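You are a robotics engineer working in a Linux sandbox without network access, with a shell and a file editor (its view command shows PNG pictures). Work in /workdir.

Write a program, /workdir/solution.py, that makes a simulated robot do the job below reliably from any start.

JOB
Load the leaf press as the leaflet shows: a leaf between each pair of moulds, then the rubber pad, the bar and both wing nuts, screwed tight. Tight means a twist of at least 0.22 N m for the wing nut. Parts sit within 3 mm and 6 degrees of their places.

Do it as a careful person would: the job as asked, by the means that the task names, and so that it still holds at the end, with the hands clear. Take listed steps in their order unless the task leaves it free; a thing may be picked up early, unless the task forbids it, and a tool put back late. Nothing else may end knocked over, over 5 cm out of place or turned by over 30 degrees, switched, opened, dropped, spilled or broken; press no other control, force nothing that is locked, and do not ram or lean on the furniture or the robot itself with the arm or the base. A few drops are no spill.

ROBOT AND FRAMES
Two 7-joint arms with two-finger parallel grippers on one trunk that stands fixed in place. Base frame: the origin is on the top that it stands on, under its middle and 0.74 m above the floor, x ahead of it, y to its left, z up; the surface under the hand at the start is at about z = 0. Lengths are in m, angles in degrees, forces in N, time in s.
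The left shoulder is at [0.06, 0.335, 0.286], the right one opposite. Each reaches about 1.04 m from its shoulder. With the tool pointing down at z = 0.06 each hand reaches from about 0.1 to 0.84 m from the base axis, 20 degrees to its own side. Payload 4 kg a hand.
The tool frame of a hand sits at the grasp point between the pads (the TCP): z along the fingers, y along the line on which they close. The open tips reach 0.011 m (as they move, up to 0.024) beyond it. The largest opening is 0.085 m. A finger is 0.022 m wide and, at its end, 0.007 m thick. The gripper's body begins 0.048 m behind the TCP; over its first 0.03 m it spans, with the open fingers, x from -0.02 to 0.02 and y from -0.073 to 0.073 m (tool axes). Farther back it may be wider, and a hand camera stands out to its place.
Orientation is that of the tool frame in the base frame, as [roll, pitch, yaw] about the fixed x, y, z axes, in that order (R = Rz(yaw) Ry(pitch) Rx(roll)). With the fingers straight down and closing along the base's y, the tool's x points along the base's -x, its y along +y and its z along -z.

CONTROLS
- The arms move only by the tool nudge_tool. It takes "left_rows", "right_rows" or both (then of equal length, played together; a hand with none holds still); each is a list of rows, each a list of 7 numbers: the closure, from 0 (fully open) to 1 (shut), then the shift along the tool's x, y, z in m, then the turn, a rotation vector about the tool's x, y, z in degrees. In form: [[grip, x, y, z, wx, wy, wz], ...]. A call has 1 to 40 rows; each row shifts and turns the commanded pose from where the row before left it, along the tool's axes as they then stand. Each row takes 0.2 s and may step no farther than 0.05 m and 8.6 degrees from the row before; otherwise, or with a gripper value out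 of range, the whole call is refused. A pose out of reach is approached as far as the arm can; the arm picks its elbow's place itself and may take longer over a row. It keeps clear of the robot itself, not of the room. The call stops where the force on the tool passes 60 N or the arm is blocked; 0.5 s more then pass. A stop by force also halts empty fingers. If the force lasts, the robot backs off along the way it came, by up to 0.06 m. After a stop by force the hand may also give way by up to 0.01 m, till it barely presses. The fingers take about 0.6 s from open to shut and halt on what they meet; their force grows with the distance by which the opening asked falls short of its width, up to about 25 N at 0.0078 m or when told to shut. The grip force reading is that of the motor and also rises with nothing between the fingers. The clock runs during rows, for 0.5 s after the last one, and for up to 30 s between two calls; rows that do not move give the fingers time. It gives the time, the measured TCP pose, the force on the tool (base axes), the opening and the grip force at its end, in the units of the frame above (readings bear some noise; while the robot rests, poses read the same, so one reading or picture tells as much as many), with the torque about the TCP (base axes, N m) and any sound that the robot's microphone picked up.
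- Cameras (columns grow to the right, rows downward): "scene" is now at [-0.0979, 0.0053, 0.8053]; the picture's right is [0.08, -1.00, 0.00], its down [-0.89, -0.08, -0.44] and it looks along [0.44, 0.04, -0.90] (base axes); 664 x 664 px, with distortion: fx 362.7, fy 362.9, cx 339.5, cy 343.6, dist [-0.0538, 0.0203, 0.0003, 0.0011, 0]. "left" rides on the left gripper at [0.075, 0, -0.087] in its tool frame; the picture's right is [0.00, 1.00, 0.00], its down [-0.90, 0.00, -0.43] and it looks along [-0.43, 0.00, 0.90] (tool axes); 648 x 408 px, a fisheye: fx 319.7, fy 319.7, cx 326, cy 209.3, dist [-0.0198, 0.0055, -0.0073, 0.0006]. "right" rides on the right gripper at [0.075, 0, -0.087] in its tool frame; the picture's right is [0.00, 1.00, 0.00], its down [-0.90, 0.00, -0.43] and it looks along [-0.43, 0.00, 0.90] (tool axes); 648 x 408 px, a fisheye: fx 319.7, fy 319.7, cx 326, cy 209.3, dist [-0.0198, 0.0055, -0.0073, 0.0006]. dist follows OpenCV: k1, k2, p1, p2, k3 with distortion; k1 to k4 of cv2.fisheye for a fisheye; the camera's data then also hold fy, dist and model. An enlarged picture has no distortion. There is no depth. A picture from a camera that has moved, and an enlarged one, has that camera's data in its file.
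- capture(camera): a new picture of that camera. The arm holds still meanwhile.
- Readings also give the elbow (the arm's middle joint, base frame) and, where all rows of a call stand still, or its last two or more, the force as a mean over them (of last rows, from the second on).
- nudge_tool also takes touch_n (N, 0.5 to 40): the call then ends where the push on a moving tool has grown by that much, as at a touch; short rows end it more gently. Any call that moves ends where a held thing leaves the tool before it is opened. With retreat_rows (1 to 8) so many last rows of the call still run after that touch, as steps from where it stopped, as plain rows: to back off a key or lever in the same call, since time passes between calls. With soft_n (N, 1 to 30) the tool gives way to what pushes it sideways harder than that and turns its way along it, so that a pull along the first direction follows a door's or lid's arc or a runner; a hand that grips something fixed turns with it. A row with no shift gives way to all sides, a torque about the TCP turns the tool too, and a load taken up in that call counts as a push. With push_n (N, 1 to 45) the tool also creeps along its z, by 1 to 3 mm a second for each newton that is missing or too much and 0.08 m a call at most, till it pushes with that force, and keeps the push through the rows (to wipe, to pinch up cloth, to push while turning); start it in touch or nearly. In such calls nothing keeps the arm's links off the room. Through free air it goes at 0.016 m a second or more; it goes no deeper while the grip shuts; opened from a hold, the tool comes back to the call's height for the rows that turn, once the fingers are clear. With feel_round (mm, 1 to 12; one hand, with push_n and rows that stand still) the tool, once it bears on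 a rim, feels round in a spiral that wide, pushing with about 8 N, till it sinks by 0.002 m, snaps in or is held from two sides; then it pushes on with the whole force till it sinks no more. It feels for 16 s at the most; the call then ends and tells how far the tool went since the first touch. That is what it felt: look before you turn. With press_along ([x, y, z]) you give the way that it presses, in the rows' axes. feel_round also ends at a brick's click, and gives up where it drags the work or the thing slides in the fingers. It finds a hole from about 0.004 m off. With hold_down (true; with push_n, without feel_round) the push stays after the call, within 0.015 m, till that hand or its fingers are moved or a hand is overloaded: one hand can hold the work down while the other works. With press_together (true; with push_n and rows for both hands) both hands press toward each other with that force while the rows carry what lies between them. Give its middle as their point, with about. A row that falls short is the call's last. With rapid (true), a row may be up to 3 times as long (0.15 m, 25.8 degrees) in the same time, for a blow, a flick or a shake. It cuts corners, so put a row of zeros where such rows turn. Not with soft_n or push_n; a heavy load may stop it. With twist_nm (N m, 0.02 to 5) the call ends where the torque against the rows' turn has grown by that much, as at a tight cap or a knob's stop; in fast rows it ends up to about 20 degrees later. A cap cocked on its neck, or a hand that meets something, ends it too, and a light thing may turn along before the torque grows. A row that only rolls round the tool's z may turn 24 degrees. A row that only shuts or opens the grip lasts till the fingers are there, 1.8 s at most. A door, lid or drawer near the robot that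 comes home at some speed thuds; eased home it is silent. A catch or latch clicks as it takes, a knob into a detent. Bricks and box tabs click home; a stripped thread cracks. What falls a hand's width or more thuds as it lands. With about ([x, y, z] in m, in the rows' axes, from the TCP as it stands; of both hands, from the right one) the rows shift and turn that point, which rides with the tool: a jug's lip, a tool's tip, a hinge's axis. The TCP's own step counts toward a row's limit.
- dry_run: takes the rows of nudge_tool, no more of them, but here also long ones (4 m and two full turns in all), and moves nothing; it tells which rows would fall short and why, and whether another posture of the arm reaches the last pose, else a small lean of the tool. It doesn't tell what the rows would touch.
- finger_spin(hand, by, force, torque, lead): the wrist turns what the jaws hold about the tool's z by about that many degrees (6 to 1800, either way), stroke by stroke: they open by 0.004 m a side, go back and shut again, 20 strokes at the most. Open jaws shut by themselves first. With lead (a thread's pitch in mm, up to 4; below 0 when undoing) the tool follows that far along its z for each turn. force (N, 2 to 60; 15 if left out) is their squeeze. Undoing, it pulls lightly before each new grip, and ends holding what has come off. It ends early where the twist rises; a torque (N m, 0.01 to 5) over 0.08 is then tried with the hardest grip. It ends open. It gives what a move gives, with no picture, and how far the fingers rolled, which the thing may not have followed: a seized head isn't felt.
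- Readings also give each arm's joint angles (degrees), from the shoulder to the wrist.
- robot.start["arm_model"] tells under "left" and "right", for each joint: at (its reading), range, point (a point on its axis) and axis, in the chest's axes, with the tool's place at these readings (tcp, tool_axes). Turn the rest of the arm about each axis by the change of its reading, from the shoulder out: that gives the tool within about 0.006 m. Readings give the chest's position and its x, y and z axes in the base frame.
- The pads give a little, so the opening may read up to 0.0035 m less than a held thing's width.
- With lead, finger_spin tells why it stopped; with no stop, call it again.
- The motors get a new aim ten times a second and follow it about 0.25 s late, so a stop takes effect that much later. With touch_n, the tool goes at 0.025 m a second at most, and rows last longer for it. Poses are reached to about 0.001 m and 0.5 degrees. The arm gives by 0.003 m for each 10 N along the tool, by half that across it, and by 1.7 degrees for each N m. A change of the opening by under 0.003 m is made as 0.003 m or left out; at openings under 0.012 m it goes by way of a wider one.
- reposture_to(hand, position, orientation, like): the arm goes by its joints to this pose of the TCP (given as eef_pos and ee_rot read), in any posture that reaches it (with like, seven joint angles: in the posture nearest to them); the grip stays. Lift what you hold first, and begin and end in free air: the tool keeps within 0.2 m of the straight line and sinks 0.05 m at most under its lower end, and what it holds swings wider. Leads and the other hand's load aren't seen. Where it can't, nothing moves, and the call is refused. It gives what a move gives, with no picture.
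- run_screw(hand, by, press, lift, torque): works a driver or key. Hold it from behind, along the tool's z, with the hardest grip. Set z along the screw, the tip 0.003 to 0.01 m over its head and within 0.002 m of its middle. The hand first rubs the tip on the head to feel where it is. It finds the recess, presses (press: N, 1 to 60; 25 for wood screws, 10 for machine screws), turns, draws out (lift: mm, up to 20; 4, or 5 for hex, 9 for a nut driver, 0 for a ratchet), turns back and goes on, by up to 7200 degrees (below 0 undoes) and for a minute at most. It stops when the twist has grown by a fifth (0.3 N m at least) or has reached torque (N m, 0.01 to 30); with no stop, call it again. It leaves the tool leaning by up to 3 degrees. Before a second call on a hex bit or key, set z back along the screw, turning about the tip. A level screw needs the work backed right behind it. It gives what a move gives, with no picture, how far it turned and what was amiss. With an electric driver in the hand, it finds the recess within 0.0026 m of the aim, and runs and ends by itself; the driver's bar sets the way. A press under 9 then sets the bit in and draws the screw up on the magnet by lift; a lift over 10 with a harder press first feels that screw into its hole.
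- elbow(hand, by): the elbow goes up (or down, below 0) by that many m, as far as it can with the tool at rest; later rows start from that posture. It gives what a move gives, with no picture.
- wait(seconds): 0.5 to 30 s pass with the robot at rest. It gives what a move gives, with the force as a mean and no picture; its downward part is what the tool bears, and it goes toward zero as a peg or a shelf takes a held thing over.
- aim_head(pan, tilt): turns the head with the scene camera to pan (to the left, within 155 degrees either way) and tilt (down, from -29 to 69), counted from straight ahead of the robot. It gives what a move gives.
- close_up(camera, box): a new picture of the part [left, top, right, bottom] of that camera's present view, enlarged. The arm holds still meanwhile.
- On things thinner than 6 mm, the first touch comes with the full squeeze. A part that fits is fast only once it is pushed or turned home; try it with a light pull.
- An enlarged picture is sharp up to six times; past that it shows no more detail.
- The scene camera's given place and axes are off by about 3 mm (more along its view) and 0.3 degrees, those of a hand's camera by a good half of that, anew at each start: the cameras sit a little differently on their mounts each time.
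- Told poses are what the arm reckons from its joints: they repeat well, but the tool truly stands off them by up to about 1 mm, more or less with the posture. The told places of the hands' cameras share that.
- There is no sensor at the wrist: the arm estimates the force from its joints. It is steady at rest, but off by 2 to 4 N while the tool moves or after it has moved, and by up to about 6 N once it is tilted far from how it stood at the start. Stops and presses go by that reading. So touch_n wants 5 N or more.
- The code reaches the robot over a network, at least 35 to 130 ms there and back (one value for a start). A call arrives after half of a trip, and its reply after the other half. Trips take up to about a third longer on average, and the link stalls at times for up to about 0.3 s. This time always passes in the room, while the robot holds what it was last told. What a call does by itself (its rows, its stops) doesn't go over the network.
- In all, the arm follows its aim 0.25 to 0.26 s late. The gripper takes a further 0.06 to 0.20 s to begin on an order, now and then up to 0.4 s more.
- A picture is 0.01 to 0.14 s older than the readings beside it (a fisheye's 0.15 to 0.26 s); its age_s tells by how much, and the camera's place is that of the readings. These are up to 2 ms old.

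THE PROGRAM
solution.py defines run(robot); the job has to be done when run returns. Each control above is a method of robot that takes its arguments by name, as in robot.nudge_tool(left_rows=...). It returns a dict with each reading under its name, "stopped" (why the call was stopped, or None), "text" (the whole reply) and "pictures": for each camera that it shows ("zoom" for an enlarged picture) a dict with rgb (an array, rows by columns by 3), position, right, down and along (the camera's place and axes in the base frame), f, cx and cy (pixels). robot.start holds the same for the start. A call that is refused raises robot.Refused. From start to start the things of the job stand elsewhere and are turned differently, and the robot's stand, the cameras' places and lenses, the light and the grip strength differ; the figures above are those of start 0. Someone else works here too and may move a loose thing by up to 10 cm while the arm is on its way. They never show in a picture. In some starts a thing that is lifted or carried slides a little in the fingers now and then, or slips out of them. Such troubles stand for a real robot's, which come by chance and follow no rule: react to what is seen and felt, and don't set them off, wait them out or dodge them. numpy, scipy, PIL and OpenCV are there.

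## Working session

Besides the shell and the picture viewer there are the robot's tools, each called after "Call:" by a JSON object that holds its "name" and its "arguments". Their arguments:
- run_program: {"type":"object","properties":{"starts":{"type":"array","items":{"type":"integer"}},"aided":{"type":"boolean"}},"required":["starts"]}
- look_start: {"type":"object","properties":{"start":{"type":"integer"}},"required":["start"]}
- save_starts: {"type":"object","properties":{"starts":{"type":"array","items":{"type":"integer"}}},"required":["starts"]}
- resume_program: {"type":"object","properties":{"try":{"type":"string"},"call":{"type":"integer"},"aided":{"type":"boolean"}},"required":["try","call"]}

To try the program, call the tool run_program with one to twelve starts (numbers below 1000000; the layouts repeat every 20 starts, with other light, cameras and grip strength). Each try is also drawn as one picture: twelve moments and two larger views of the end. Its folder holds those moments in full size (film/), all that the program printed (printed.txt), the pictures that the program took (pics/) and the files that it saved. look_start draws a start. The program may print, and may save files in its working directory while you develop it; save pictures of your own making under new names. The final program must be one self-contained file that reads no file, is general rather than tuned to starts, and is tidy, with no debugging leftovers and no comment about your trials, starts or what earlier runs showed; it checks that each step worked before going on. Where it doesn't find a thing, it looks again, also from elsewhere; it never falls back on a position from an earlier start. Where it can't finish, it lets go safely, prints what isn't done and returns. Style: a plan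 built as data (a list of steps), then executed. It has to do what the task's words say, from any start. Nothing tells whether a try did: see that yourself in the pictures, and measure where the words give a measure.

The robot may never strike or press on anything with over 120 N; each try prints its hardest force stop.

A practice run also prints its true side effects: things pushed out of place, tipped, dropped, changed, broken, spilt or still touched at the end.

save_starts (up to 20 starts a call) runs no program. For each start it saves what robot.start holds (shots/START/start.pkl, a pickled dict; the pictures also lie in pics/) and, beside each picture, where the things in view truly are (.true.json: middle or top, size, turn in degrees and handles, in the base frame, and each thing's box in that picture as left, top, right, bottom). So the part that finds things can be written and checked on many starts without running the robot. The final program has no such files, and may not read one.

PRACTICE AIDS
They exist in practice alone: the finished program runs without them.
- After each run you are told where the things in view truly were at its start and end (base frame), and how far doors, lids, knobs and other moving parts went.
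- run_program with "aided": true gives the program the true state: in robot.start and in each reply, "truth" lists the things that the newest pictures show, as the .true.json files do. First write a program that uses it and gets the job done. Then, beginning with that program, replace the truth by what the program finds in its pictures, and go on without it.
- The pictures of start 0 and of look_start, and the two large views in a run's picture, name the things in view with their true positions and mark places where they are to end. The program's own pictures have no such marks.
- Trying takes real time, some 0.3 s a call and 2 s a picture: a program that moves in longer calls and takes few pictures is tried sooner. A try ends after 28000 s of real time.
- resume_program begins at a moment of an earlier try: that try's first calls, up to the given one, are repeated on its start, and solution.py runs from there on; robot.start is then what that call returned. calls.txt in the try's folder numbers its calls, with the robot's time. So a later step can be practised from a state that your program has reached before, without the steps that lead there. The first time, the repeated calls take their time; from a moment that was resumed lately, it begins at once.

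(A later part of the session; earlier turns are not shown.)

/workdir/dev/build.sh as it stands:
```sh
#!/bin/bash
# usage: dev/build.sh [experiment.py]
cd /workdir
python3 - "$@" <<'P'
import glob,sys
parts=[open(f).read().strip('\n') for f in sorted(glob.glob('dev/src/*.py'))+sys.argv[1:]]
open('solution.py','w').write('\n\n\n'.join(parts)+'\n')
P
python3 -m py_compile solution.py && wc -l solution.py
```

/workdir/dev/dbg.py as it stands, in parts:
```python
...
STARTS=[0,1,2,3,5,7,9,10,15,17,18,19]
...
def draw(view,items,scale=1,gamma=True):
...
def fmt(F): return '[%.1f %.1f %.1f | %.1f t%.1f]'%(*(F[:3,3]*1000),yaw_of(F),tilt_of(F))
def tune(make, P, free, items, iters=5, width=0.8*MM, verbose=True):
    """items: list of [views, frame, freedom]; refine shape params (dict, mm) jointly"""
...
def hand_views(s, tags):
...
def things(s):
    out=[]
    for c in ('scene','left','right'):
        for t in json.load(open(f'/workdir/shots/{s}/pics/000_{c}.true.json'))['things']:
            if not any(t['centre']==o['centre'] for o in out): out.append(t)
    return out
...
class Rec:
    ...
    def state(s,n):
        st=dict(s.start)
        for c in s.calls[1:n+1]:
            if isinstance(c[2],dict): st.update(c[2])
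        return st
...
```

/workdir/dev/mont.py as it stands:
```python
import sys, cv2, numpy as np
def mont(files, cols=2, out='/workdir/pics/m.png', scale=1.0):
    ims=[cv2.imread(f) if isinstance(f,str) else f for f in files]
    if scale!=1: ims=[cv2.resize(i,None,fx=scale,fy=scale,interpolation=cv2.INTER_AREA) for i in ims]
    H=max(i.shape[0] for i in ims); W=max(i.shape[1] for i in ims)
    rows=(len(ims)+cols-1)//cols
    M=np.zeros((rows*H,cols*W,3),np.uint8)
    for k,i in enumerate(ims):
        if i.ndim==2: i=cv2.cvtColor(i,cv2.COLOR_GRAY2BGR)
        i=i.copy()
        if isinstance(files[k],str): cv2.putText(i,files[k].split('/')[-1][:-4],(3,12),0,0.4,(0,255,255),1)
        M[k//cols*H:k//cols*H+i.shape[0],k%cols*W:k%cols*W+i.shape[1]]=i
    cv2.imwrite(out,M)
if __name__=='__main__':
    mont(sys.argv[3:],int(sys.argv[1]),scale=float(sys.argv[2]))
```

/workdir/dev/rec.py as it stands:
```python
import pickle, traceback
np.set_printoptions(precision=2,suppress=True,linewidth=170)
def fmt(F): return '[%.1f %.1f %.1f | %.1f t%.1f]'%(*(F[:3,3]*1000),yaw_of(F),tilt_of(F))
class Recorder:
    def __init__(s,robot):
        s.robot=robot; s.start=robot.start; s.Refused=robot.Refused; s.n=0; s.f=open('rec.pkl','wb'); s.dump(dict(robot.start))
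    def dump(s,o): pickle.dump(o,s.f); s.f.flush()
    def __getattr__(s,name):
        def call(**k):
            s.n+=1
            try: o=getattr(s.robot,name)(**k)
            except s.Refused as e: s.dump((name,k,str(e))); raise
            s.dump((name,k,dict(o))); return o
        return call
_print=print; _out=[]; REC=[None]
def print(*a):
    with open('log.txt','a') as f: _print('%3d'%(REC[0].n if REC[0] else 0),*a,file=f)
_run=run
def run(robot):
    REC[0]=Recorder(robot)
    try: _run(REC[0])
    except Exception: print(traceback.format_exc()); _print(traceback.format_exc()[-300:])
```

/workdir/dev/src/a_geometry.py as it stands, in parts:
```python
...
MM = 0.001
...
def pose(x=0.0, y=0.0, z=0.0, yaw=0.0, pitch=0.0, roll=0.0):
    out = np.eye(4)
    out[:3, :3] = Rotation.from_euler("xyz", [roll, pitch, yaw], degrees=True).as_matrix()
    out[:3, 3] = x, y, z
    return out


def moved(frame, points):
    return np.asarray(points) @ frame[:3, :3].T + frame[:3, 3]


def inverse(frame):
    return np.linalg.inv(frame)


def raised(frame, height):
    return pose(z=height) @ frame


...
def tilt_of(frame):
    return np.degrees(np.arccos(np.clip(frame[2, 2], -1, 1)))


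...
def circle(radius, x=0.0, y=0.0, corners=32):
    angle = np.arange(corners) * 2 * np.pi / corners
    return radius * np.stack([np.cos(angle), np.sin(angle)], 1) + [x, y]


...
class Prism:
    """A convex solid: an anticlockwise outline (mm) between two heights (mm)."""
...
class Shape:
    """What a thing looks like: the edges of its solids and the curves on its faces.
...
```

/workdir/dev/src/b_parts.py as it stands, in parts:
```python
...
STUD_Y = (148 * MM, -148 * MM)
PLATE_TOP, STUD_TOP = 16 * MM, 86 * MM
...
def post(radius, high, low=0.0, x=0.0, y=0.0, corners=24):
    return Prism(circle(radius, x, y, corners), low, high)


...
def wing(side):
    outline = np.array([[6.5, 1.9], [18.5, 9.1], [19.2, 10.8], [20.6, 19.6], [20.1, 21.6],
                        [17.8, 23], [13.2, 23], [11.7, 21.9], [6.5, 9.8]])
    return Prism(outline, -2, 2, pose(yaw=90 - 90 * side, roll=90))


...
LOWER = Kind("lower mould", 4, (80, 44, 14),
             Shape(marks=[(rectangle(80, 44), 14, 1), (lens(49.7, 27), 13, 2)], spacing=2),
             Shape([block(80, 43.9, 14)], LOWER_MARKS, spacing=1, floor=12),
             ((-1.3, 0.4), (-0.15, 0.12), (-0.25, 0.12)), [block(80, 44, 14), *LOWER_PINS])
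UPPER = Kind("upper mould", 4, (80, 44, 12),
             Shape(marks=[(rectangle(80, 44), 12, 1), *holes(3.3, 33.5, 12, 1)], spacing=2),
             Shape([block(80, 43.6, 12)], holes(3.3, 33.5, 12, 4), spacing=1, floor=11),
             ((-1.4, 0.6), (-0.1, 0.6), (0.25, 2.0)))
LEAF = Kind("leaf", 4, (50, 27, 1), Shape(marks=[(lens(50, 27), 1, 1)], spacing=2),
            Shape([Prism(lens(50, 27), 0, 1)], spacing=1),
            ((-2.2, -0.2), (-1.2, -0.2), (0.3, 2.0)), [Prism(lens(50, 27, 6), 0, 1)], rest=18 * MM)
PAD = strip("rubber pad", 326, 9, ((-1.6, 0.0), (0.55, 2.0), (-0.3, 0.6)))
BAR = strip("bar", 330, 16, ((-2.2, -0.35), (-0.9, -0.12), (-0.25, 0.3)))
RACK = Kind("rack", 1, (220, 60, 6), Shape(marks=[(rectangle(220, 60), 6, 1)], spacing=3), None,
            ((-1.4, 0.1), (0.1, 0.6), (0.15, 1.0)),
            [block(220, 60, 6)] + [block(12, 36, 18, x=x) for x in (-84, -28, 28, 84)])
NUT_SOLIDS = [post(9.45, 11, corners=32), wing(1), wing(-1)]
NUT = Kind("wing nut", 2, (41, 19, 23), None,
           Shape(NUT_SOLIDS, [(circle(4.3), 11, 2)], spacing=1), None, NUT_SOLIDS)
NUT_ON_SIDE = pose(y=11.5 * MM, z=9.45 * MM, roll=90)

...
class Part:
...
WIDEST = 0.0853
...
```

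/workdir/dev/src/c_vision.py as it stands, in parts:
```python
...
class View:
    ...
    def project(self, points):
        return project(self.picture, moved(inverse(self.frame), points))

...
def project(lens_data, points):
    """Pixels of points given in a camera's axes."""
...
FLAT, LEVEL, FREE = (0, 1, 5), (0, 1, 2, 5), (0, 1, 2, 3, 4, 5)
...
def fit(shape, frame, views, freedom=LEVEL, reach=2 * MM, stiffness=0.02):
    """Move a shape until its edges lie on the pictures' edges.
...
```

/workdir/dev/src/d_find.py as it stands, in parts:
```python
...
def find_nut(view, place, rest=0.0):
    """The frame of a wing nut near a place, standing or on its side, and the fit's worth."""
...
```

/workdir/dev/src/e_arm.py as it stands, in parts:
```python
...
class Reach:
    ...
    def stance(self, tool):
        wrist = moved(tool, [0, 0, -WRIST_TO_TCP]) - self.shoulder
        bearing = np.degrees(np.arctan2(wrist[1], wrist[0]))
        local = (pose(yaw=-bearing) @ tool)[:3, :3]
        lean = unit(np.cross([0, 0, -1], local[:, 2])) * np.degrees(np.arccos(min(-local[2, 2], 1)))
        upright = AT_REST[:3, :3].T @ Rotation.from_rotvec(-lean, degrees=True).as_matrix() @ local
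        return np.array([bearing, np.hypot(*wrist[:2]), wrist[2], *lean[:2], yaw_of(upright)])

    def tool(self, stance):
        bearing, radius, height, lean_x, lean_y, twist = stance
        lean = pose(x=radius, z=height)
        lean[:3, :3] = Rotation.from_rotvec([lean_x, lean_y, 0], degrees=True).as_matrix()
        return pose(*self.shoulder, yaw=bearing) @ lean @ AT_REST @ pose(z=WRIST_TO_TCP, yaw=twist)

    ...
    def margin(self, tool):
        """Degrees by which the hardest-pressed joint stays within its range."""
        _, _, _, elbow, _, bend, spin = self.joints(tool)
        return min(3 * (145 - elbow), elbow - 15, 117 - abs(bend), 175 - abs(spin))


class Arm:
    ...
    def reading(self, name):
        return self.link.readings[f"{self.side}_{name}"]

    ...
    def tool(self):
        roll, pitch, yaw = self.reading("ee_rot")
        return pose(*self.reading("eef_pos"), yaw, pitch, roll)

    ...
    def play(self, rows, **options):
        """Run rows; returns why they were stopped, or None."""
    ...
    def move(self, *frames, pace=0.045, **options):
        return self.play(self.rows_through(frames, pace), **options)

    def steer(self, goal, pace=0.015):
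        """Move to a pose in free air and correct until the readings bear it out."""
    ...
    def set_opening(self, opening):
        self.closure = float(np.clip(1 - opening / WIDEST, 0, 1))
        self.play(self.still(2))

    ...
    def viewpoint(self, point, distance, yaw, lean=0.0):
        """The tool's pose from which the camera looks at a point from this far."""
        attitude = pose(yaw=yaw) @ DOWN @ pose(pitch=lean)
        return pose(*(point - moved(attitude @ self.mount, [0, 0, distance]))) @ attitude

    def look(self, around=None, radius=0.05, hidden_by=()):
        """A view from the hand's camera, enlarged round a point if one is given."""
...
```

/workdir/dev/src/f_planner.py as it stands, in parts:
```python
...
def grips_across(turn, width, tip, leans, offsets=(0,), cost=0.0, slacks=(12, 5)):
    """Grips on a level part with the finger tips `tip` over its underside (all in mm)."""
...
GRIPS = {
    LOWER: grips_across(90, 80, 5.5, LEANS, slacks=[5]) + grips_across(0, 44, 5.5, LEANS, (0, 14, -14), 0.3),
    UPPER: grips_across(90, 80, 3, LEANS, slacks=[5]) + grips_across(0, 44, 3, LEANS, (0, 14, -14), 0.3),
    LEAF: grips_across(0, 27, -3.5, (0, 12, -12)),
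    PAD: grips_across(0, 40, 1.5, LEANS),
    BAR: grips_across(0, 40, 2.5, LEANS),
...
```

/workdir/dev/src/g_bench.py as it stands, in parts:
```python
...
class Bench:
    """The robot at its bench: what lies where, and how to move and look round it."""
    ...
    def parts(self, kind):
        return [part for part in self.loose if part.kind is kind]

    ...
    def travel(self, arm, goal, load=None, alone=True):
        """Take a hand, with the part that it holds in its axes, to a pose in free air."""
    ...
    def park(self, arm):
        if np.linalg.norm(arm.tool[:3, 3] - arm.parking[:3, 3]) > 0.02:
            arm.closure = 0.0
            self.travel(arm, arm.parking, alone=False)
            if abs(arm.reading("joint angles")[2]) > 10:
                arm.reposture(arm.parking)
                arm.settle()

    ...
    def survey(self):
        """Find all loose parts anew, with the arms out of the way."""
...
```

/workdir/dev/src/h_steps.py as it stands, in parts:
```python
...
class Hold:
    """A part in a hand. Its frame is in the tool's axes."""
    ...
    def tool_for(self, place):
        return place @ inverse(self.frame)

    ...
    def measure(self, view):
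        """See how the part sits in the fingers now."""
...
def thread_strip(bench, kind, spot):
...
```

View /workdir/pics/m.png

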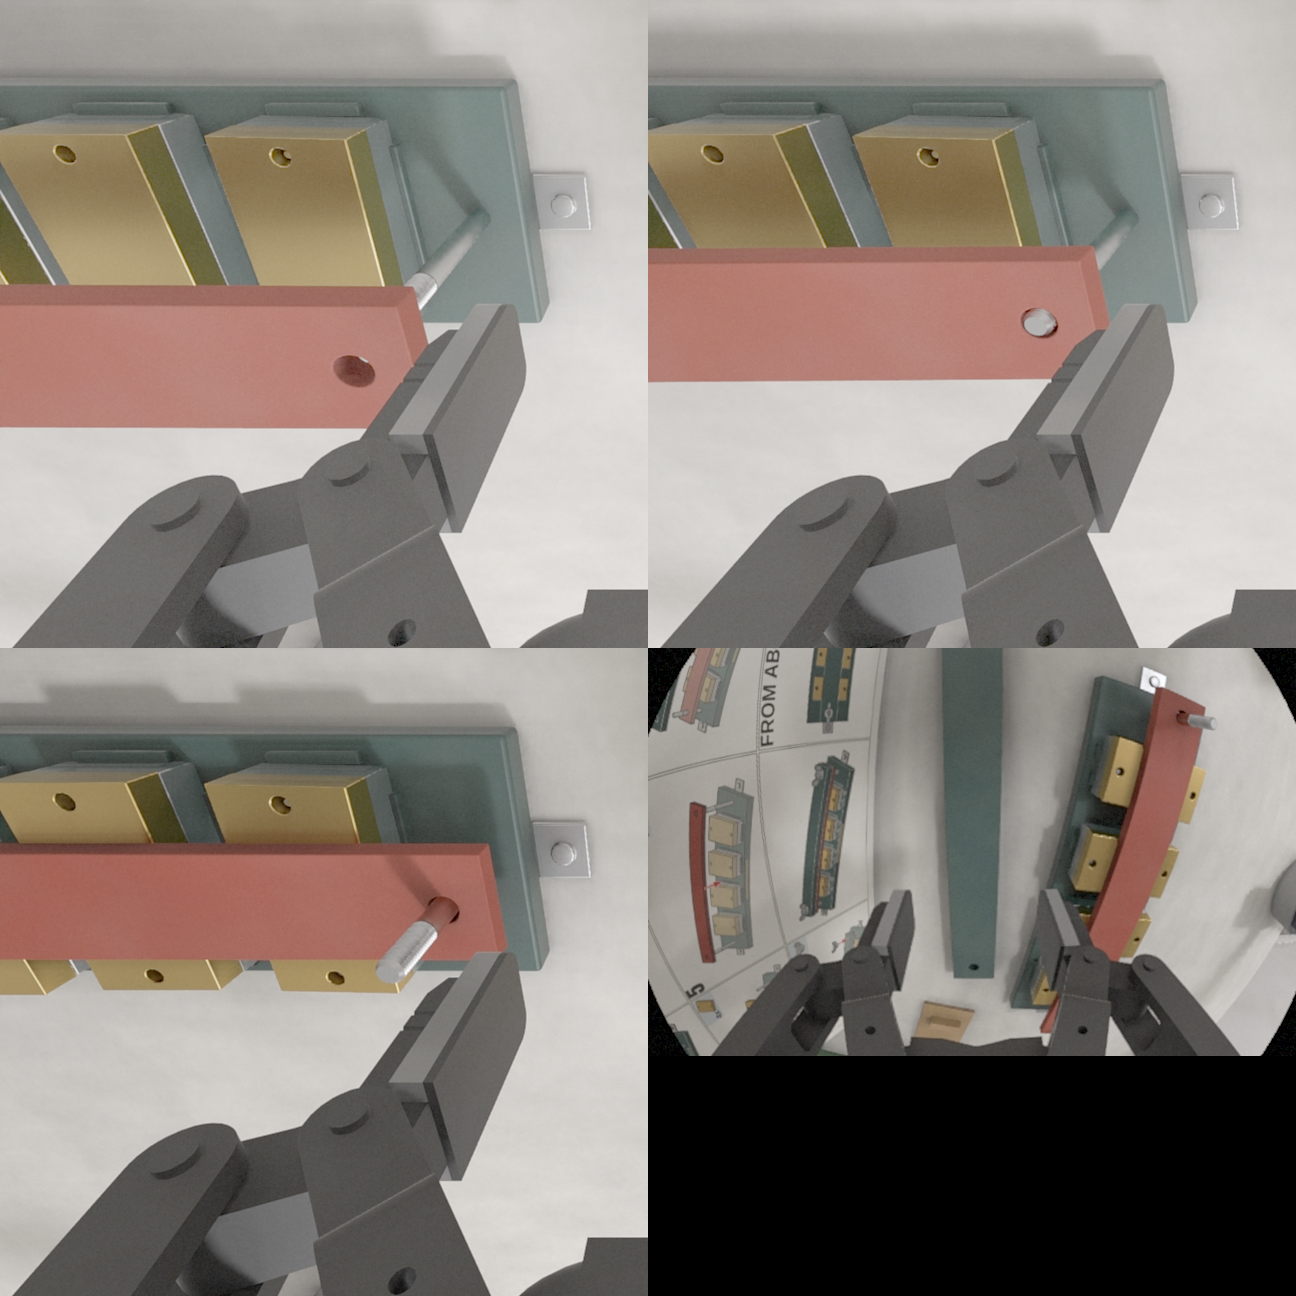

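View /workdir/runs/009_start10/film.png

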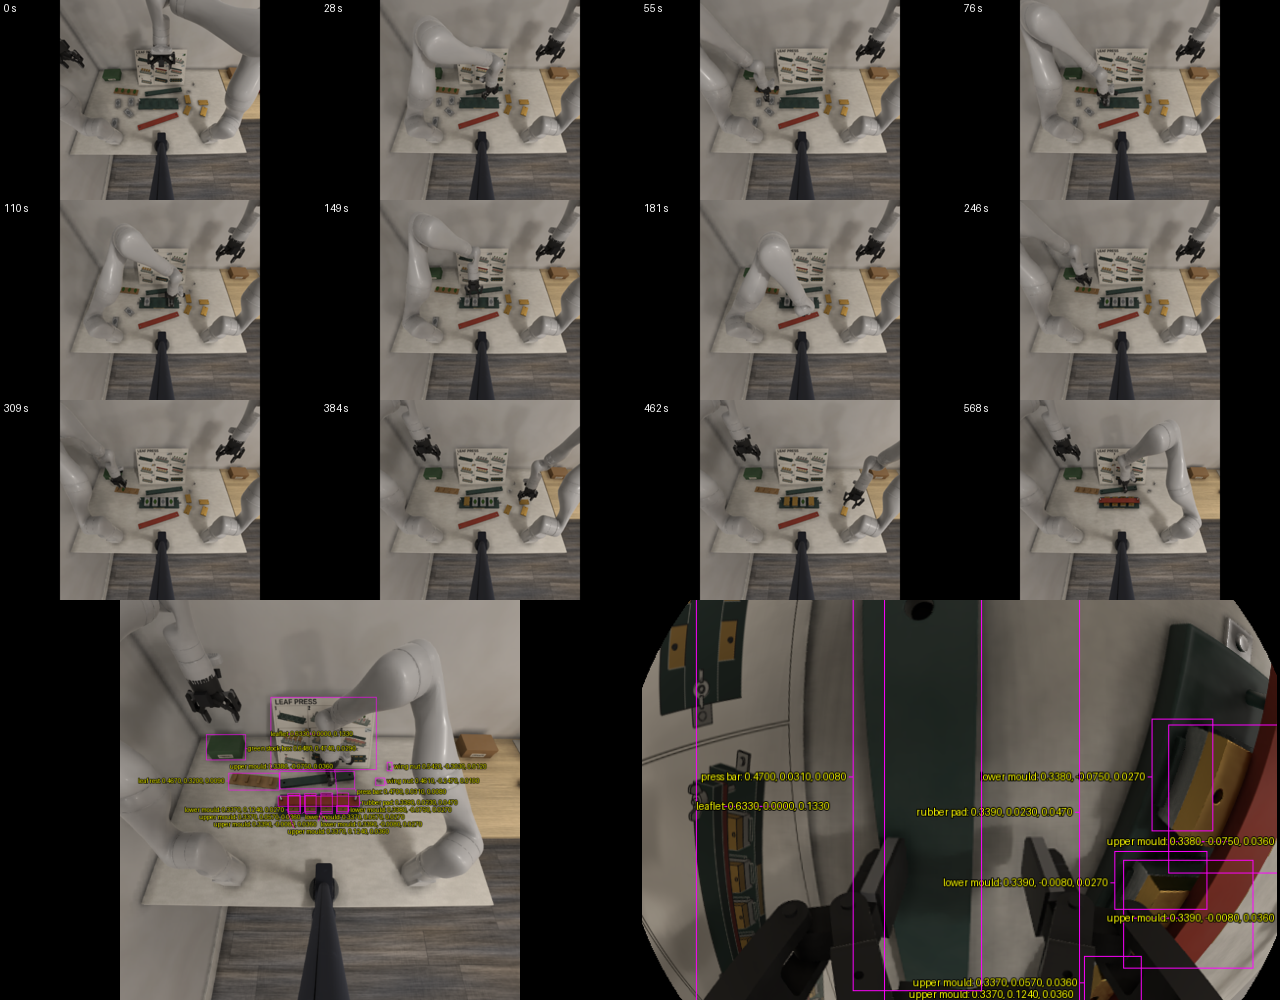

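```bash
cd /workdir && cat > /tmp/n.py <<'E'
exec(open('/workdir/dev/dbg.py').read())
ims=[]
for s in STARTS:
    vs,tr=hand_views(s,['nut'])
    for (v,T,l),t in zip(vs,[t for t in tr if t['name']=='wing nut']):
        t0=time.time()
        F,sup=find_nut(v,np.array(t['centre'])+0.005)
        G,sup2=fit(NUT.shape,F,[v],FREE,reach=1.5*MM,stiffness=0.005)
        print(s,t['centre'],t['size'],t['tilt'],t['yaw'],'|',fmt(G),'rock %.0f'%np.degrees(np.arcsin(G[2,0])),'%.2f %.2f %.1fs'%(sup,sup2,time.time()-t0))
        im=draw(v,[(NUT.shape,G)]); c=v.project(moved(G,[0,0,0.011])).astype(int); r=110
        im=cv2.copyMakeBorder(im,r,r,r,r,0); ims.append(im[c[1]:c[1]+2*r,c[0]:c[0]+2*r])
mont(ims,6)
for s in range(20): print(s,[(t['centre'],t['tilt']) for t in things(s) if t['name']=='wing nut'])
E
python3 /tmp/n.py
```

```text
0 [0.516, -0.23, 0.012] [0.041, 0.019, 0.023] 0 -37.0 | [516.5 -230.0 2.1 | 142.5 t0.2] rock 0 0.78 0.78 0.8s
0 [0.44, -0.359, 0.01] [0.041, 0.019, 0.023] 90 61.0 | [430.4 -353.3 9.2 | 61.3 t90.3] rock 2 0.96 0.95 0.7s
1 [0.421, -0.341, 0.012] [0.041, 0.019, 0.023] 0 -37.0 | [421.7 -340.9 2.0 | 142.7 t0.1] rock 0 0.84 0.81 0.7s
1 [0.551, -0.357, 0.012] [0.041, 0.019, 0.023] 0 36.0 | [551.6 -357.8 1.9 | 36.4 t0.6] rock -1 0.86 0.85 0.7s
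2 [0.47, -0.218, 0.012] [0.041, 0.019, 0.023] 0 12.0 | [471.3 -216.9 2.2 | 11.6 t1.1] rock -1 0.83 0.83 0.7s
2 [0.345, -0.299, 0.01] [0.041, 0.019, 0.023] 90 94.0 | [334.9 -299.1 7.9 | 94.9 t90.7] rock 2 0.90 0.93 0.7s
3 [0.42, -0.374, 0.012] [0.041, 0.019, 0.023] 0 -46.0 | [419.2 -373.8 1.6 | 134.1 t0.5] rock -0 0.81 0.81 0.7s
3 [0.42, -0.476, 0.01] [0.041, 0.019, 0.023] 90 2.0 | [419.7 -464.4 7.3 | 2.2 t91.9] rock 8 0.92 0.97 0.7s
5 [0.397, -0.222, 0.012] [0.041, 0.019, 0.023] 0 -36.0 | [396.8 -222.3 1.9 | 144.4 t0.2] rock 0 0.77 0.79 0.8s
5 [0.531, -0.362, 0.01] [0.041, 0.019, 0.023] 90 104.0 | [519.6 -363.9 10.0 | 104.1 t90.6] rock -2 0.91 0.91 0.7s
7 [0.503, -0.304, 0.01] [0.041, 0.019, 0.023] 90 -45.0 | [512.2 -295.8 6.7 | -45.5 t89.3] rock 8 0.87 0.94 0.8s
7 [0.386, -0.275, 0.012] [0.041, 0.019, 0.023] 0 -12.0 | [385.8 -274.7 2.0 | 168.5 t0.3] rock 0 0.79 0.78 0.8s
9 [0.583, -0.212, 0.012] [0.041, 0.019, 0.023] 0 9.0 | [583.1 -212.8 1.9 | 9.0 t0.4] rock 0 0.91 0.90 0.8s
9 [0.56, -0.329, 0.012] [0.041, 0.019, 0.023] 0 -20.0 | [560.5 -329.3 1.9 | 160.0 t0.3] rock -0 0.90 0.88 0.8s
10 [0.461, -0.247, 0.01] [0.041, 0.019, 0.023] 90 -57.0 | [470.5 -239.8 9.4 | -57.3 t92.8] rock 2 0.90 0.86 0.8s
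10 [0.542, -0.303, 0.012] [0.041, 0.019, 0.023] 0 3.0 | [541.1 -302.9 2.4 | 2.3 t0.3] rock -0 0.84 0.83 0.8s
15 [0.562, -0.221, 0.01] [0.041, 0.019, 0.023] 90 -116.0 | [575.0 -225.7 9.6 | -116.6 t89.8] rock 2 0.93 0.95 0.8s
15 [0.455, -0.264, 0.012] [0.041, 0.019, 0.023] 0 -28.0 | [455.8 -263.9 1.8 | 152.1 t0.4] rock 0 0.81 0.82 0.7s
17 [0.471, -0.197, 0.01] [0.041, 0.019, 0.023] 90 177.0 | [470.5 -207.8 7.5 | 176.4 t89.5] rock -1 0.96 0.96 0.7s
17 [0.561, -0.204, 0.01] [0.041, 0.019, 0.023] 90 134.0 | [547.5 -214.4 10.2 | 133.6 t92.0] rock 0 0.92 0.95 0.7s
18 [0.388, -0.446, 0.01] [0.041, 0.019, 0.023] 90 -108.0 | [399.7 -450.5 7.7 | -108.9 t89.8] rock 2 0.79 0.93 0.7s
18 [0.576, -0.34, 0.012] [0.041, 0.019, 0.023] 0 40.0 | [576.0 -340.2 1.8 | 39.8 t0.3] rock -0 0.78 0.77 0.7s
19 [0.504, -0.356, 0.01] [0.041, 0.019, 0.023] 90 174.0 | [503.6 -367.5 7.6 | 173.4 t88.8] rock -2 0.96 0.97 0.7s
19 [0.424, -0.502, 0.01] [0.041, 0.019, 0.023] 90 -111.0 | [435.1 -506.1 7.3 | -111.7 t89.2] rock 2 0.86 0.94 0.7s
0 [([0.516, -0.23, 0.012], 0), ([0.44, -0.359, 0.01], 90)]
1 [([0.421, -0.341, 0.012], 0), ([0.551, -0.357, 0.012], 0)]
2 [([0.47, -0.218, 0.012], 0), ([0.345, -0.299, 0.01], 90)]
3 [([0.42, -0.374, 0.012], 0), ([0.42, -0.476, 0.01], 90)]
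4 [([0.485, -0.342, 0.012], 0), ([0.567, -0.365, 0.012], 0)]
5 [([0.397, -0.222, 0.012], 0), ([0.531, -0.362, 0.01], 90)]
6 [([0.59, -0.331, 0.012], 0), ([0.507, -0.437, 0.012], 0)]
7 [([0.503, -0.304, 0.01], 90), ([0.386, -0.275, 0.012], 0)]
8 [([0.501, -0.258, 0.012], 0), ([0.464, -0.347, 0.012], 0)]
9 [([0.583, -0.212, 0.012], 0), ([0.56, -0.329, 0.012], 0)]
10 [([0.461, -0.247, 0.01], 90), ([0.542, -0.303, 0.012], 0)]
11 [([0.581, -0.23, 0.012], 0), ([0.419, -0.355, 0.01], 90)]
12 [([0.538, -0.252, 0.01], 90), ([0.503, -0.327, 0.012], 0)]
13 [([0.479, -0.304, 0.012], 0), ([0.499, -0.376, 0.012], 0)]
14 [([0.521, -0.223, 0.012], 0), ([0.508, -0.295, 0.01], 90)]
15 [([0.562, -0.221, 0.01], 90), ([0.455, -0.264, 0.012], 0)]
16 [([0.433, -0.243, 0.01], 90), ([0.444, -0.311, 0.012], 0)]
17 [([0.471, -0.197, 0.01], 90), ([0.561, -0.204, 0.01], 90)]
18 [([0.388, -0.446, 0.01], 90), ([0.576, -0.34, 0.012], 0)]
19 [([0.504, -0.356, 0.01], 90), ([0.424, -0.502, 0.01], 90)]
```

View /workdir/pics/m.png

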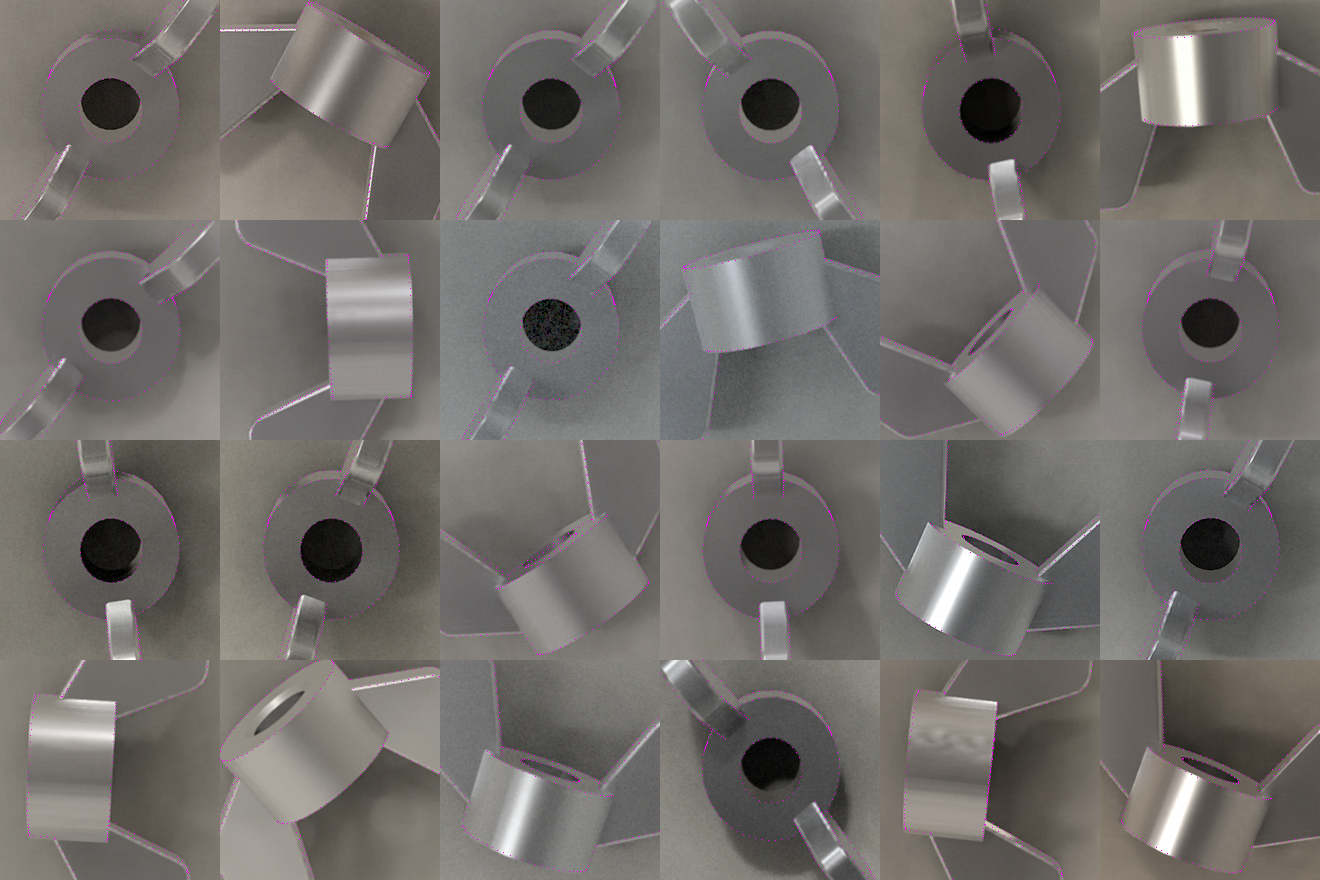

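```bash
cd /workdir && cat > /tmp/n2.py <<'E'
exec(open('/workdir/dev/dbg.py').read())
P=dict(r=9.45,h=11,hole=4.3,t=2,a0=6.5,b0=1.9,a1=18.5,b1=9.1,a2=19.2,b2=10.8,a3=20.6,b3=19.6,a4=20.1,b4=21.6,a5=17.8,top=23,a6=13.2,a7=11.7,b7=21.9,b8=9.8)
def make(**p):
    o=np.array([[p['a0'],p['b0']],[p['a1'],p['b1']],[p['a2'],p['b2']],[p['a3'],p['b3']],[p['a4'],p['b4']],[p['a5'],p['top']],[p['a6'],p['top']],[p['a7'],p['b7']],[p['a0'],p['b8']]])
    return Shape([post(p['r'],p['h'],corners=32)]+[Prism(o,-p['t'],p['t'],pose(yaw=y,roll=90)) for y in (0,180)],[(circle(p['hole']),p['h'],2)],spacing=1)
up=[];ly=[]
for s in STARTS:
    vs,tr=hand_views(s,['nut'])
    for (v,T,l),t in zip(vs,[t for t in tr if t['name']=='wing nut']):
        F,sup=find_nut(v,np.array(t['centre'])+0.005)
        if t['tilt']<45: up.append([[v],F,FLAT])
        else: ly.append([[v],fit(NUT.shape,F,[v],FREE,reach=1.5*MM,stiffness=0.005)[0],FREE])
pickle.dump((up,ly),open('/tmp/nuts.pkl','wb')) if 0 else None
print([fmt(i[0][0].frame) for i in up[:2]])
P=tune(make,P,['r','h','hole','t','a0','a3','a4','a5','top','a6'],up,iters=6)
P=tune(make,P,list(P),up+ly,iters=8)
S=make(**P); ims=[]
for v,F,fr in up+ly:
    G,sup=fit(S,F,v,FREE,reach=1*MM,stiffness=0.005); print(fmt(G),'rock %.0f'%np.degrees(np.arcsin(G[2,0])),'%.2f'%sup, end='; ')
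for v,F,fr in up[:3]+ly[:3]:
    v=v[0]; im=draw(v,[(S,F)]); c=v.project(moved(F,[0,0,0.011])).astype(int); r=210
    im=cv2.copyMakeBorder(im,r,r,r,r,0); ims.append(im[c[1]:c[1]+2*r,c[0]:c[0]+2*r])
mont(ims,3)
E
python3 /tmp/n2.py
```

```text
['[490.5 -230.4 179.1 | 90.0 t154.5]', '[395.6 -339.3 178.4 | 90.0 t154.5]']
rms px 1.336 {'r': 9.54, 'h': 11.42, 'hole': 4.31, 't': 1.86, 'a0': 6.8, 'a3': 20.61, 'a4': 20.06, 'a5': 17.76, 'top': 23.98, 'a6': 12.24}
rms px 1.239 {'r': 9.65, 'h': 10.3, 'hole': 4.35, 't': 1.71, 'a0': 6.78, 'a3': 20.64, 'a4': 19.57, 'a5': 17.22, 'top': 24.6, 'a6': 11.77}
rms px 1.374 {'r': 9.6, 'h': 10.64, 'hole': 4.34, 't': 1.69, 'a0': 7.02, 'b0': 2.21, 'a1': 18.54, 'b1': 9.17, 'a2': 19.13, 'b2': 10.71, 'a3': 20.65, 'b3': 19.57, 'a4': 20.11, 'b4': 21.02, 'a5': 16.94, 'top': 24.72, 'a6': 11.75, 'a7': 11.64, 'b7': 21.68, 'b8': 10.54}
rms px 1.156 {'r': 9.57, 'h': 11.22, 'hole': 4.33, 't': 1.69, 'a0': 7.22, 'b0': 2.45, 'a1': 18.44, 'b1': 9.12, 'a2': 19.0, 'b2': 10.13, 'a3': 20.68, 'b3': 19.37, 'a4': 20.11, 'b4': 21.32, 'a5': 14.85, 'top': 25.32, 'a6': 11.71, 'a7': 11.56, 'b7': 21.37, 'b8': 10.99}
[516.7 -229.9 0.5 | 142.2 t0.3] rock 0 0.79; [422.0 -340.9 -0.0 | 142.4 t0.2] rock 0 0.83; [551.8 -357.8 -0.2 | 36.4 t0.4] rock -0 0.87; [471.6 -216.9 1.0 | 11.6 t0.7] rock -0 0.85; [419.4 -373.8 -0.2 | 133.6 t0.5] rock -0 0.78; [397.0 -222.3 0.3 | 144.1 t0.4] rock 0 0.78; [386.2 -274.6 -0.0 | 167.6 t0.1] rock 0 0.86; [583.3 -212.9 0.1 | 8.4 t0.8] rock -0 0.90; [560.8 -329.3 0.1 | 159.8 t0.6] rock -0 0.89; [541.4 -302.9 0.3 | 2.5 t0.5] rock -0 0.87; [455.9 -263.9 0.3 | 152.2 t0.7] rock 0 0.82; [576.2 -340.3 0.2 | 38.9 t0.8] rock -1 0.78; [430.4 -353.2 8.6 | 61.3 t89.9] rock 2 0.88; [334.7 -299.1 8.4 | 95.1 t90.2] rock -2 0.83; [419.7 -464.2 7.6 | 2.2 t92.4] rock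 1 0.88; [519.6 -364.0 9.7 | 104.5 t90.0] rock -1 0.84; [512.1 -295.8 8.8 | -45.0 t89.9] rock -3 0.82; [470.8 -239.8 9.5 | -57.7 t97.1] rock 4 0.80; [575.3 -225.7 8.7 | -116.6 t90.1] rock -2 0.87; [470.7 -207.9 7.7 | 176.9 t89.1] rock 1 0.90; [547.5 -214.5 10.3 | 133.8 t91.0] rock 1 0.82; [399.9 -450.5 7.8 | -109.1 t90.0] rock 1 0.84; [503.8 -367.7 7.9 | 173.8 t89.0] rock 0 0.91; [435.2 -506.1 7.5 | -111.8 t89.7] rock 3 0.83; 
```

View /workdir/pics/m.png

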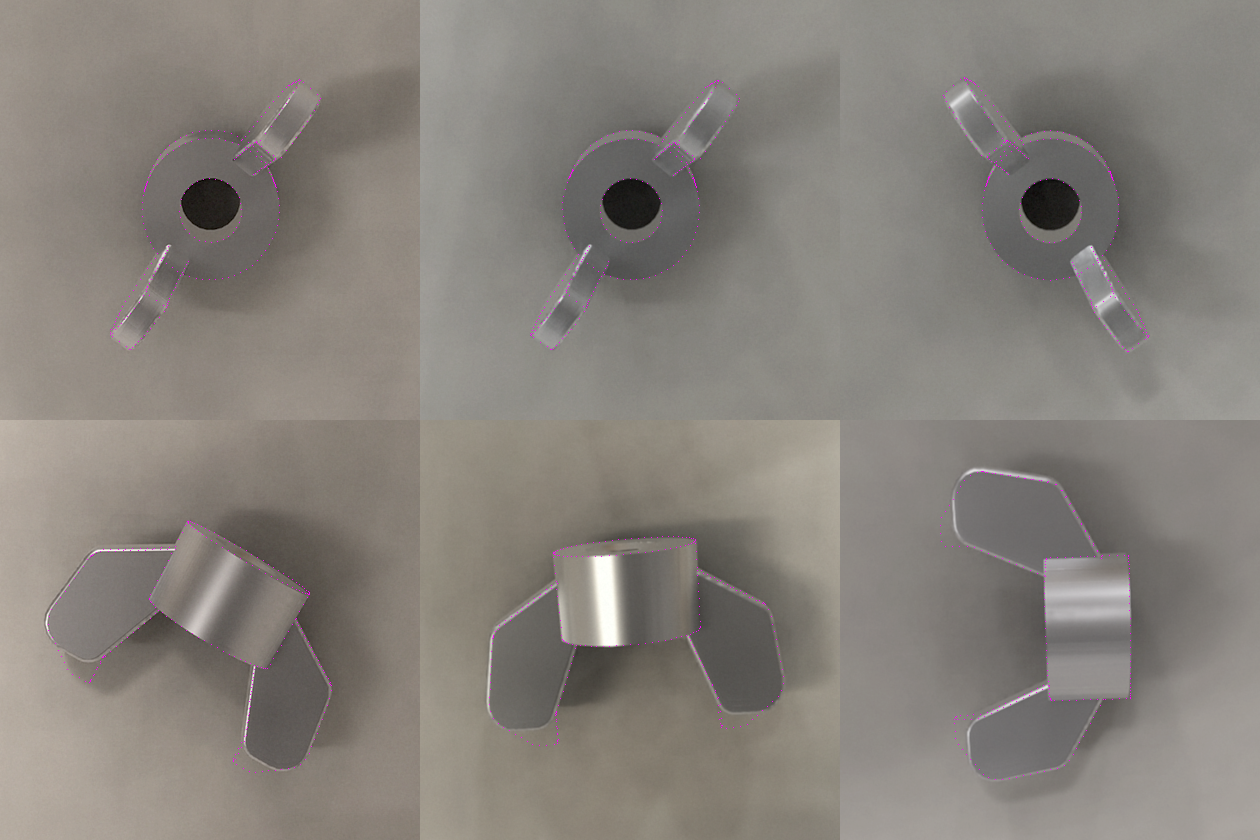

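```bash
cd /workdir && python3 - <<'E'
import re
p='dev/src/b_parts.py'; s=open(p).read()
s=s.replace("""[[6.5, 1.9], [18.5, 9.1], [19.2, 10.8], [20.6, 19.6], [20.1, 21.6],
                        [17.8, 23], [13.2, 23], [11.7, 21.9], [6.5, 9.8]])
    return Prism(outline, -2, 2,""","""[[7.1, 2.4], [18.5, 9.1], [19.1, 10.5], [20.6, 19.5], [20.1, 21.5],
                        [17.8, 23], [13.2, 23], [11.7, 21.8], [7.1, 10.8]])
    return Prism(outline, -1.75, 1.75,""")
s=s.replace("post(9.45, 11, corners=32)","post(9.55, 11, corners=32)").replace("z=9.45 * MM","z=9.5 * MM")
open(p,'w').write(s)
E
cat > dev/resume.py <<'E'
def MISS(): return np.eye(4)
KINDS={k.name:k for k in (LOWER,UPPER,LEAF,PAD,BAR,RACK,NUT)}
def save(bench,name='state.pkl'):
    pickle.dump(([a.mount for a in bench.arms],bench.press,bench.leaflet,[(p.kind.name,p.frame) for p in bench.loose],[(p.kind.name,p.frame) for p in bench.placed]),open(name,'wb'))
def resumed(robot,first,state):
    old=pickle.load(open(f'/workdir/runs/{first}/rec.pkl','rb')); new=dict(robot.start); new.pop('pictures',None)
    robot.start={**old,**new}
    bench=Bench(robot); m,bench.press,bench.leaflet,loose,placed=pickle.load(open(f'/workdir/runs/{state}','rb'))
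    for a,x in zip(bench.arms,m): a.mount=x; a.closure=float(np.clip(1-a.opening/WIDEST,0,1))
    bench.loose=[Part(KINDS[n],f) for n,f in loose]; bench.placed=[Part(KINDS[n],f) for n,f in placed]
    return bench
def rd(arm):
    r=arm.link.readings; return '%s F%s T%s w%.1f g%.0f %s'%(fmt(arm.tool),arm.reading('ft_force'),arm.reading('torque'),arm.opening/MM,arm.reading('grip_force'),[l for l in r['text'].split('\n') if 'sound' in l or 'heard' in l])
E
cat > dev/x4.py <<'E'
def run(robot):
    bench=resumed(robot,'009_start10','009_start10/state.pkl')
    try: thread_strip(bench,BAR,pose(z=0.051,yaw=90))
    except Trouble as e:
        print('TROUBLE',e)
        arm=bench.arms[1]; arm.move(raised(arm.tool,0.06)); bench.survey(); thread_strip(bench,BAR,pose(z=0.051,yaw=90))
    for a in bench.arms: bench.park(a)
    arm=bench.arms[1]
    for p in ([0.461,-0.247,0.01],[0.542,-0.303,0.01]):
        bench.travel(arm,arm.viewpoint(np.array(p),0.17,180))
        F,sup=find_nut(arm.look(np.array(p),0.05),p); print(fmt(F),sup); bench.loose.append(Part(NUT,F))
    save(bench); print('saved')
E
dev/build.sh dev/resume.py dev/x4.py dev/rec.py; sed -n 330,340p runs/009_start10/calls.txt | cut -c1-120
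```

```text
1251 solution.py
330 549.4 s wait
331 554.1 s nudge_tool
332 555.3 s wait
333 556.7 s reposture_to
334 557.8 s wait
335 562.1 s nudge_tool
336 563.2 s wait
337 563.3 s capture
338 565.5 s nudge_tool
339 567.5 s nudge_tool
```

Call:
{"name": "resume_program", "arguments": {"try": "009_start10", "call": 334}}

```text
start 10: the program ran to its end; ended at 643 s after 56 calls; force stops 0; side effects: none; picture: runs/010_start10/film.png
truly, at the start (base frame, m): lower mould middle [0.256, 0.266, 0.011], turned -41.0 degrees; leaf blank middle [0.478, 0.403, 0.019], turned -97.0 degrees; upper mould middle [0.276, -0.211, 0.006], turned -118.0 degrees; lower mould middle [0.17, 0.364, 0.011], turned -89.0 degrees; leaf blank middle [0.471, 0.348, 0.019], turned -97.0 degrees; upper mould middle [0.263, -0.345, 0.006], turned -115.0 degrees; lower mould middle [0.358, 0.258, 0.011], turned -87.0 degrees; leaf blank middle [0.463, 0.292, 0.019], turned -97.0 degrees; upper mould middle [0.38, -0.226, 0.006], turned -86.0 degrees; lower mould middle [0.346, 0.369, 0.011], turned -77.0 degrees; leaf blank middle [0.456, 0.236, 0.019], turned -97.0 degrees; upper mould middle [0.347, -0.357, 0.006], turned 1.0 degrees; rubber pad middle [0.186, 0.024, 0.005], turned -71.0 degrees; press bar middle [0.46, -0.02, 0.008], turned -81.0 degrees; wing nut middle [0.461, -0.247, 0.01], turned -57.0 degrees; wing nut middle [0.542, -0.303, 0.012], turned 3.0 degrees
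truly, at the end (base frame, m): lower mould middle [0.337, 0.057, 0.027], turned -90.0 degrees; upper mould middle [0.337, 0.057, 0.036], turned 90.0 degrees; lower mould middle [0.339, -0.008, 0.027], turned 90.0 degrees; upper mould middle [0.339, -0.008, 0.036], turned -90.0 degrees; lower mould middle [0.337, 0.124, 0.027], turned -90.0 degrees; upper mould middle [0.337, 0.124, 0.036], turned 90.0 degrees; lower mould middle [0.338, -0.075, 0.027], turned -91.0 degrees; upper mould middle [0.338, -0.075, 0.036], turned 89.0 degrees; rubber pad middle [0.338, 0.023, 0.047], turned 90.0 degrees; press bar middle [0.338, 0.024, 0.059], turned -90.0 degrees; wing nut middle [0.461, -0.247, 0.01], turned -57.0 degrees; wing nut middle [0.542, -0.303, 0.012], turned 3.0 degrees; leaflet middle [0.633, 0.0, 0.133], turned -89.0 degrees; leaf rest middle [0.467, 0.32, 0.009], turned -97.0 degrees; green stock box middle [0.648, 0.474, 0.029], turned -88.0 degrees
```

```bash
cd /workdir && cut -c1-170 runs/010_start10/log.txt | grep -v -E "^(left|right|rig)_?"; tail -3 runs/010_start10/calls.txt
```

```text
  0   right grip 40 lean 0 cost 0.8
  3   sighted [-5.0 -1.5 0.0 | 0.0 t0.0] 0.97
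  9 TROUBLE the fingers met something on the way to the bar
 17 lower mould []
 17 upper mould []
 17 leaf []
 17 rack ['[469.0 321.9 0.0 | 82.8 t0.0]']
 17 rubber pad []
 17 bar ['[468.8 34.6 0.0 | 98.3 t0.0]']
 17   left grip 40 lean 0 cost 0.8
 20   sighted [-3.8 -1.6 0.0 | 0.4 t0.0] 0.92
 31   in hand [-1.3 -0.3 -0.2 | 0.0 t1.2] [0.1  1.17 0.04] 0.81
 31   anchor [0.7 -0.7 -0.3 | 0.3 t0.0] 0.91
 31   anchor [0.9 0.5 0.8 | 0.1 t0.0] 0.70
 33   lowered False [-0.47 -0.14 -2.28] [2.4, -2.0, -4.6]
 35   slid True [ 0.33 -0.14 12.12] [0.7, -0.7, -3.1]
 41   lowered False [ 0.63 -0.54 -2.28] [1.2, 0.0, 17.9]
 46   placed [2.4 3.7 -4.6 | 0.5 t1.2] 0.88
 53 [470.1 -240.4 9.5 | -57.4 t90.0] 0.8496812370900731
 56 [541.0 -303.2 0.0 | 1.9 t0.0] 0.9307296380756239
 56 saved
388 642.1 s nudge_tool
389 643.3 s wait
390 643.4 s close_up
```

```bash
cd /workdir && cat > dev/x5.py <<'E'
GRIPS[NUT]=grips_across(0,19,1.5,(0,),slacks=[14])
def run(robot):
    bench=resumed(robot,'009_start10','010_start10/state.pkl')
    arm,helper=bench.arms[1],bench.arms[0]
    nut=[p for p in bench.parts(NUT) if tilt_of(p.frame)<45][0]
    grip=max(GRIPS[NUT],key=lambda g:arm.reach.margin(nut.frame@g.tool))
    arm.closure=1-grip.opening/WIDEST
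    bench.travel(arm,raised(nut.frame@grip.tool,0.05))
    F,sup=fit(NUT.shape,nut.frame,[arm.look(nut.frame[:3,3],0.045)],FLAT); print('sight',fmt(F),sup); nut.frame=F
    pick=F@grip.tool
    arm.steer(raised(pick,0.025)); print(arm.move(pick,pace=0.004,touch_n=8),rd(arm))
    arm.set_opening(0.005); print(rd(arm))
    hold=Hold(arm,NUT,inverse(arm.tool)@F,grip); hold.frame[1,3]=0
    bench.loose.remove(nut)
    arm.move(raised(arm.tool,0.035),pace=0.012); print(rd(arm))
    top=bench.press@pose(0,STUD_Y[1],STUD_TOP)
    st=arm.reach.stance(top@grip.tool); st[5]=-90; goal=arm.reach.tool(st); place=goal@inverse(grip.tool)
    bench.travel(arm,raised(goal,0.015),hold)
    view=arm.look(raised(place,0.005)[:3,3],0.045)
    hold.measure(view)
    bench.travel(helper,helper.viewpoint(top[:3,3],0.2,90,35),alone=False)
    helper.look(top[:3,3],0.04)
    goal=hold.tool_for(place)
    arm.steer(raised(goal,0.005)); helper.look(top[:3,3],0.04); arm.look(top[:3,3],0.04)
    print('goal',fmt(goal))
    print(arm.move(raised(goal,-0.006),pace=1*MM,touch_n=6),rd(arm)); helper.look(top[:3,3],0.04)
    save(bench)
    turn=lambda a,n,dz=0:[[arm.closure,0,0,dz/n,0,0,a/n]]*n
    for k in range(3):
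        print('turn',arm.play(turn(60,5),push_n=5),rd(arm))
    helper.look(top[:3,3],0.04)
    print(arm.link.readings['text'])
    for k in range(2):
        print('turn',arm.play(turn(30,3),push_n=5),rd(arm))
    print('pull',arm.move(raised(arm.tool,0.004),pace=1*MM,touch_n=6),rd(arm)); helper.look(top[:3,3],0.04)
E
dev/build.sh dev/resume.py dev/x5.py dev/rec.py
```

```text
1274 solution.py
```

Call:
{"name": "resume_program", "arguments": {"try": "010_start10", "call": 390}}

```text
start 10: the program ran to its end; ended at 669 s after 16 calls; force stops 0; side effects: lp nut1 is still touched; picture: runs/011_start10/film.png
truly, at the start (base frame, m): lower mould middle [0.256, 0.266, 0.011], turned -41.0 degrees; leaf blank middle [0.478, 0.403, 0.019], turned -97.0 degrees; upper mould middle [0.276, -0.211, 0.006], turned -118.0 degrees; lower mould middle [0.17, 0.364, 0.011], turned -89.0 degrees; leaf blank middle [0.471, 0.348, 0.019], turned -97.0 degrees; upper mould middle [0.263, -0.345, 0.006], turned -115.0 degrees; lower mould middle [0.358, 0.258, 0.011], turned -87.0 degrees; leaf blank middle [0.463, 0.292, 0.019], turned -97.0 degrees; upper mould middle [0.38, -0.226, 0.006], turned -86.0 degrees; lower mould middle [0.346, 0.369, 0.011], turned -77.0 degrees; leaf blank middle [0.456, 0.236, 0.019], turned -97.0 degrees; upper mould middle [0.347, -0.357, 0.006], turned 1.0 degrees; rubber pad middle [0.186, 0.024, 0.005], turned -71.0 degrees; press bar middle [0.46, -0.02, 0.008], turned -81.0 degrees; wing nut middle [0.461, -0.247, 0.01], turned -57.0 degrees; wing nut middle [0.542, -0.303, 0.012], turned 3.0 degrees
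truly, at the end (base frame, m): lower mould middle [0.337, 0.057, 0.027], turned -90.0 degrees; upper mould middle [0.337, 0.057, 0.036], turned 90.0 degrees; lower mould middle [0.339, -0.008, 0.027], turned 90.0 degrees; upper mould middle [0.339, -0.008, 0.036], turned -90.0 degrees; lower mould middle [0.337, 0.124, 0.027], turned -90.0 degrees; upper mould middle [0.337, 0.124, 0.036], turned 90.0 degrees; lower mould middle [0.338, -0.075, 0.027], turned -91.0 degrees; upper mould middle [0.338, -0.075, 0.036], turned 89.0 degrees; rubber pad middle [0.338, 0.023, 0.047], turned 90.0 degrees; press bar middle [0.338, 0.024, 0.059], turned -90.0 degrees; wing nut middle [0.461, -0.247, 0.01], turned -57.0 degrees; wing nut middle [0.335, -0.125, 0.111], turned 127.0 degrees; leaflet middle [0.633, 0.0, 0.133], turned -89.0 degrees; leaf rest middle [0.467, 0.32, 0.009], turned -97.0 degrees
6, in run
    bench.travel(helper,helper.viewpoint(top[:3,3],0.2,90,35),alone=False)
    ~~~~~~~~~~~~^^^^^^^^^^^^^^^^^^^^^^^^^^^^^^^^^^^^^^^^^^^^^^^^^^^^^^^^^^
  File "solution.py", line 958, in travel
    raise Trouble(f"the {arm.side} hand fell short")
<run_path>.Trouble: the left hand fell short
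```

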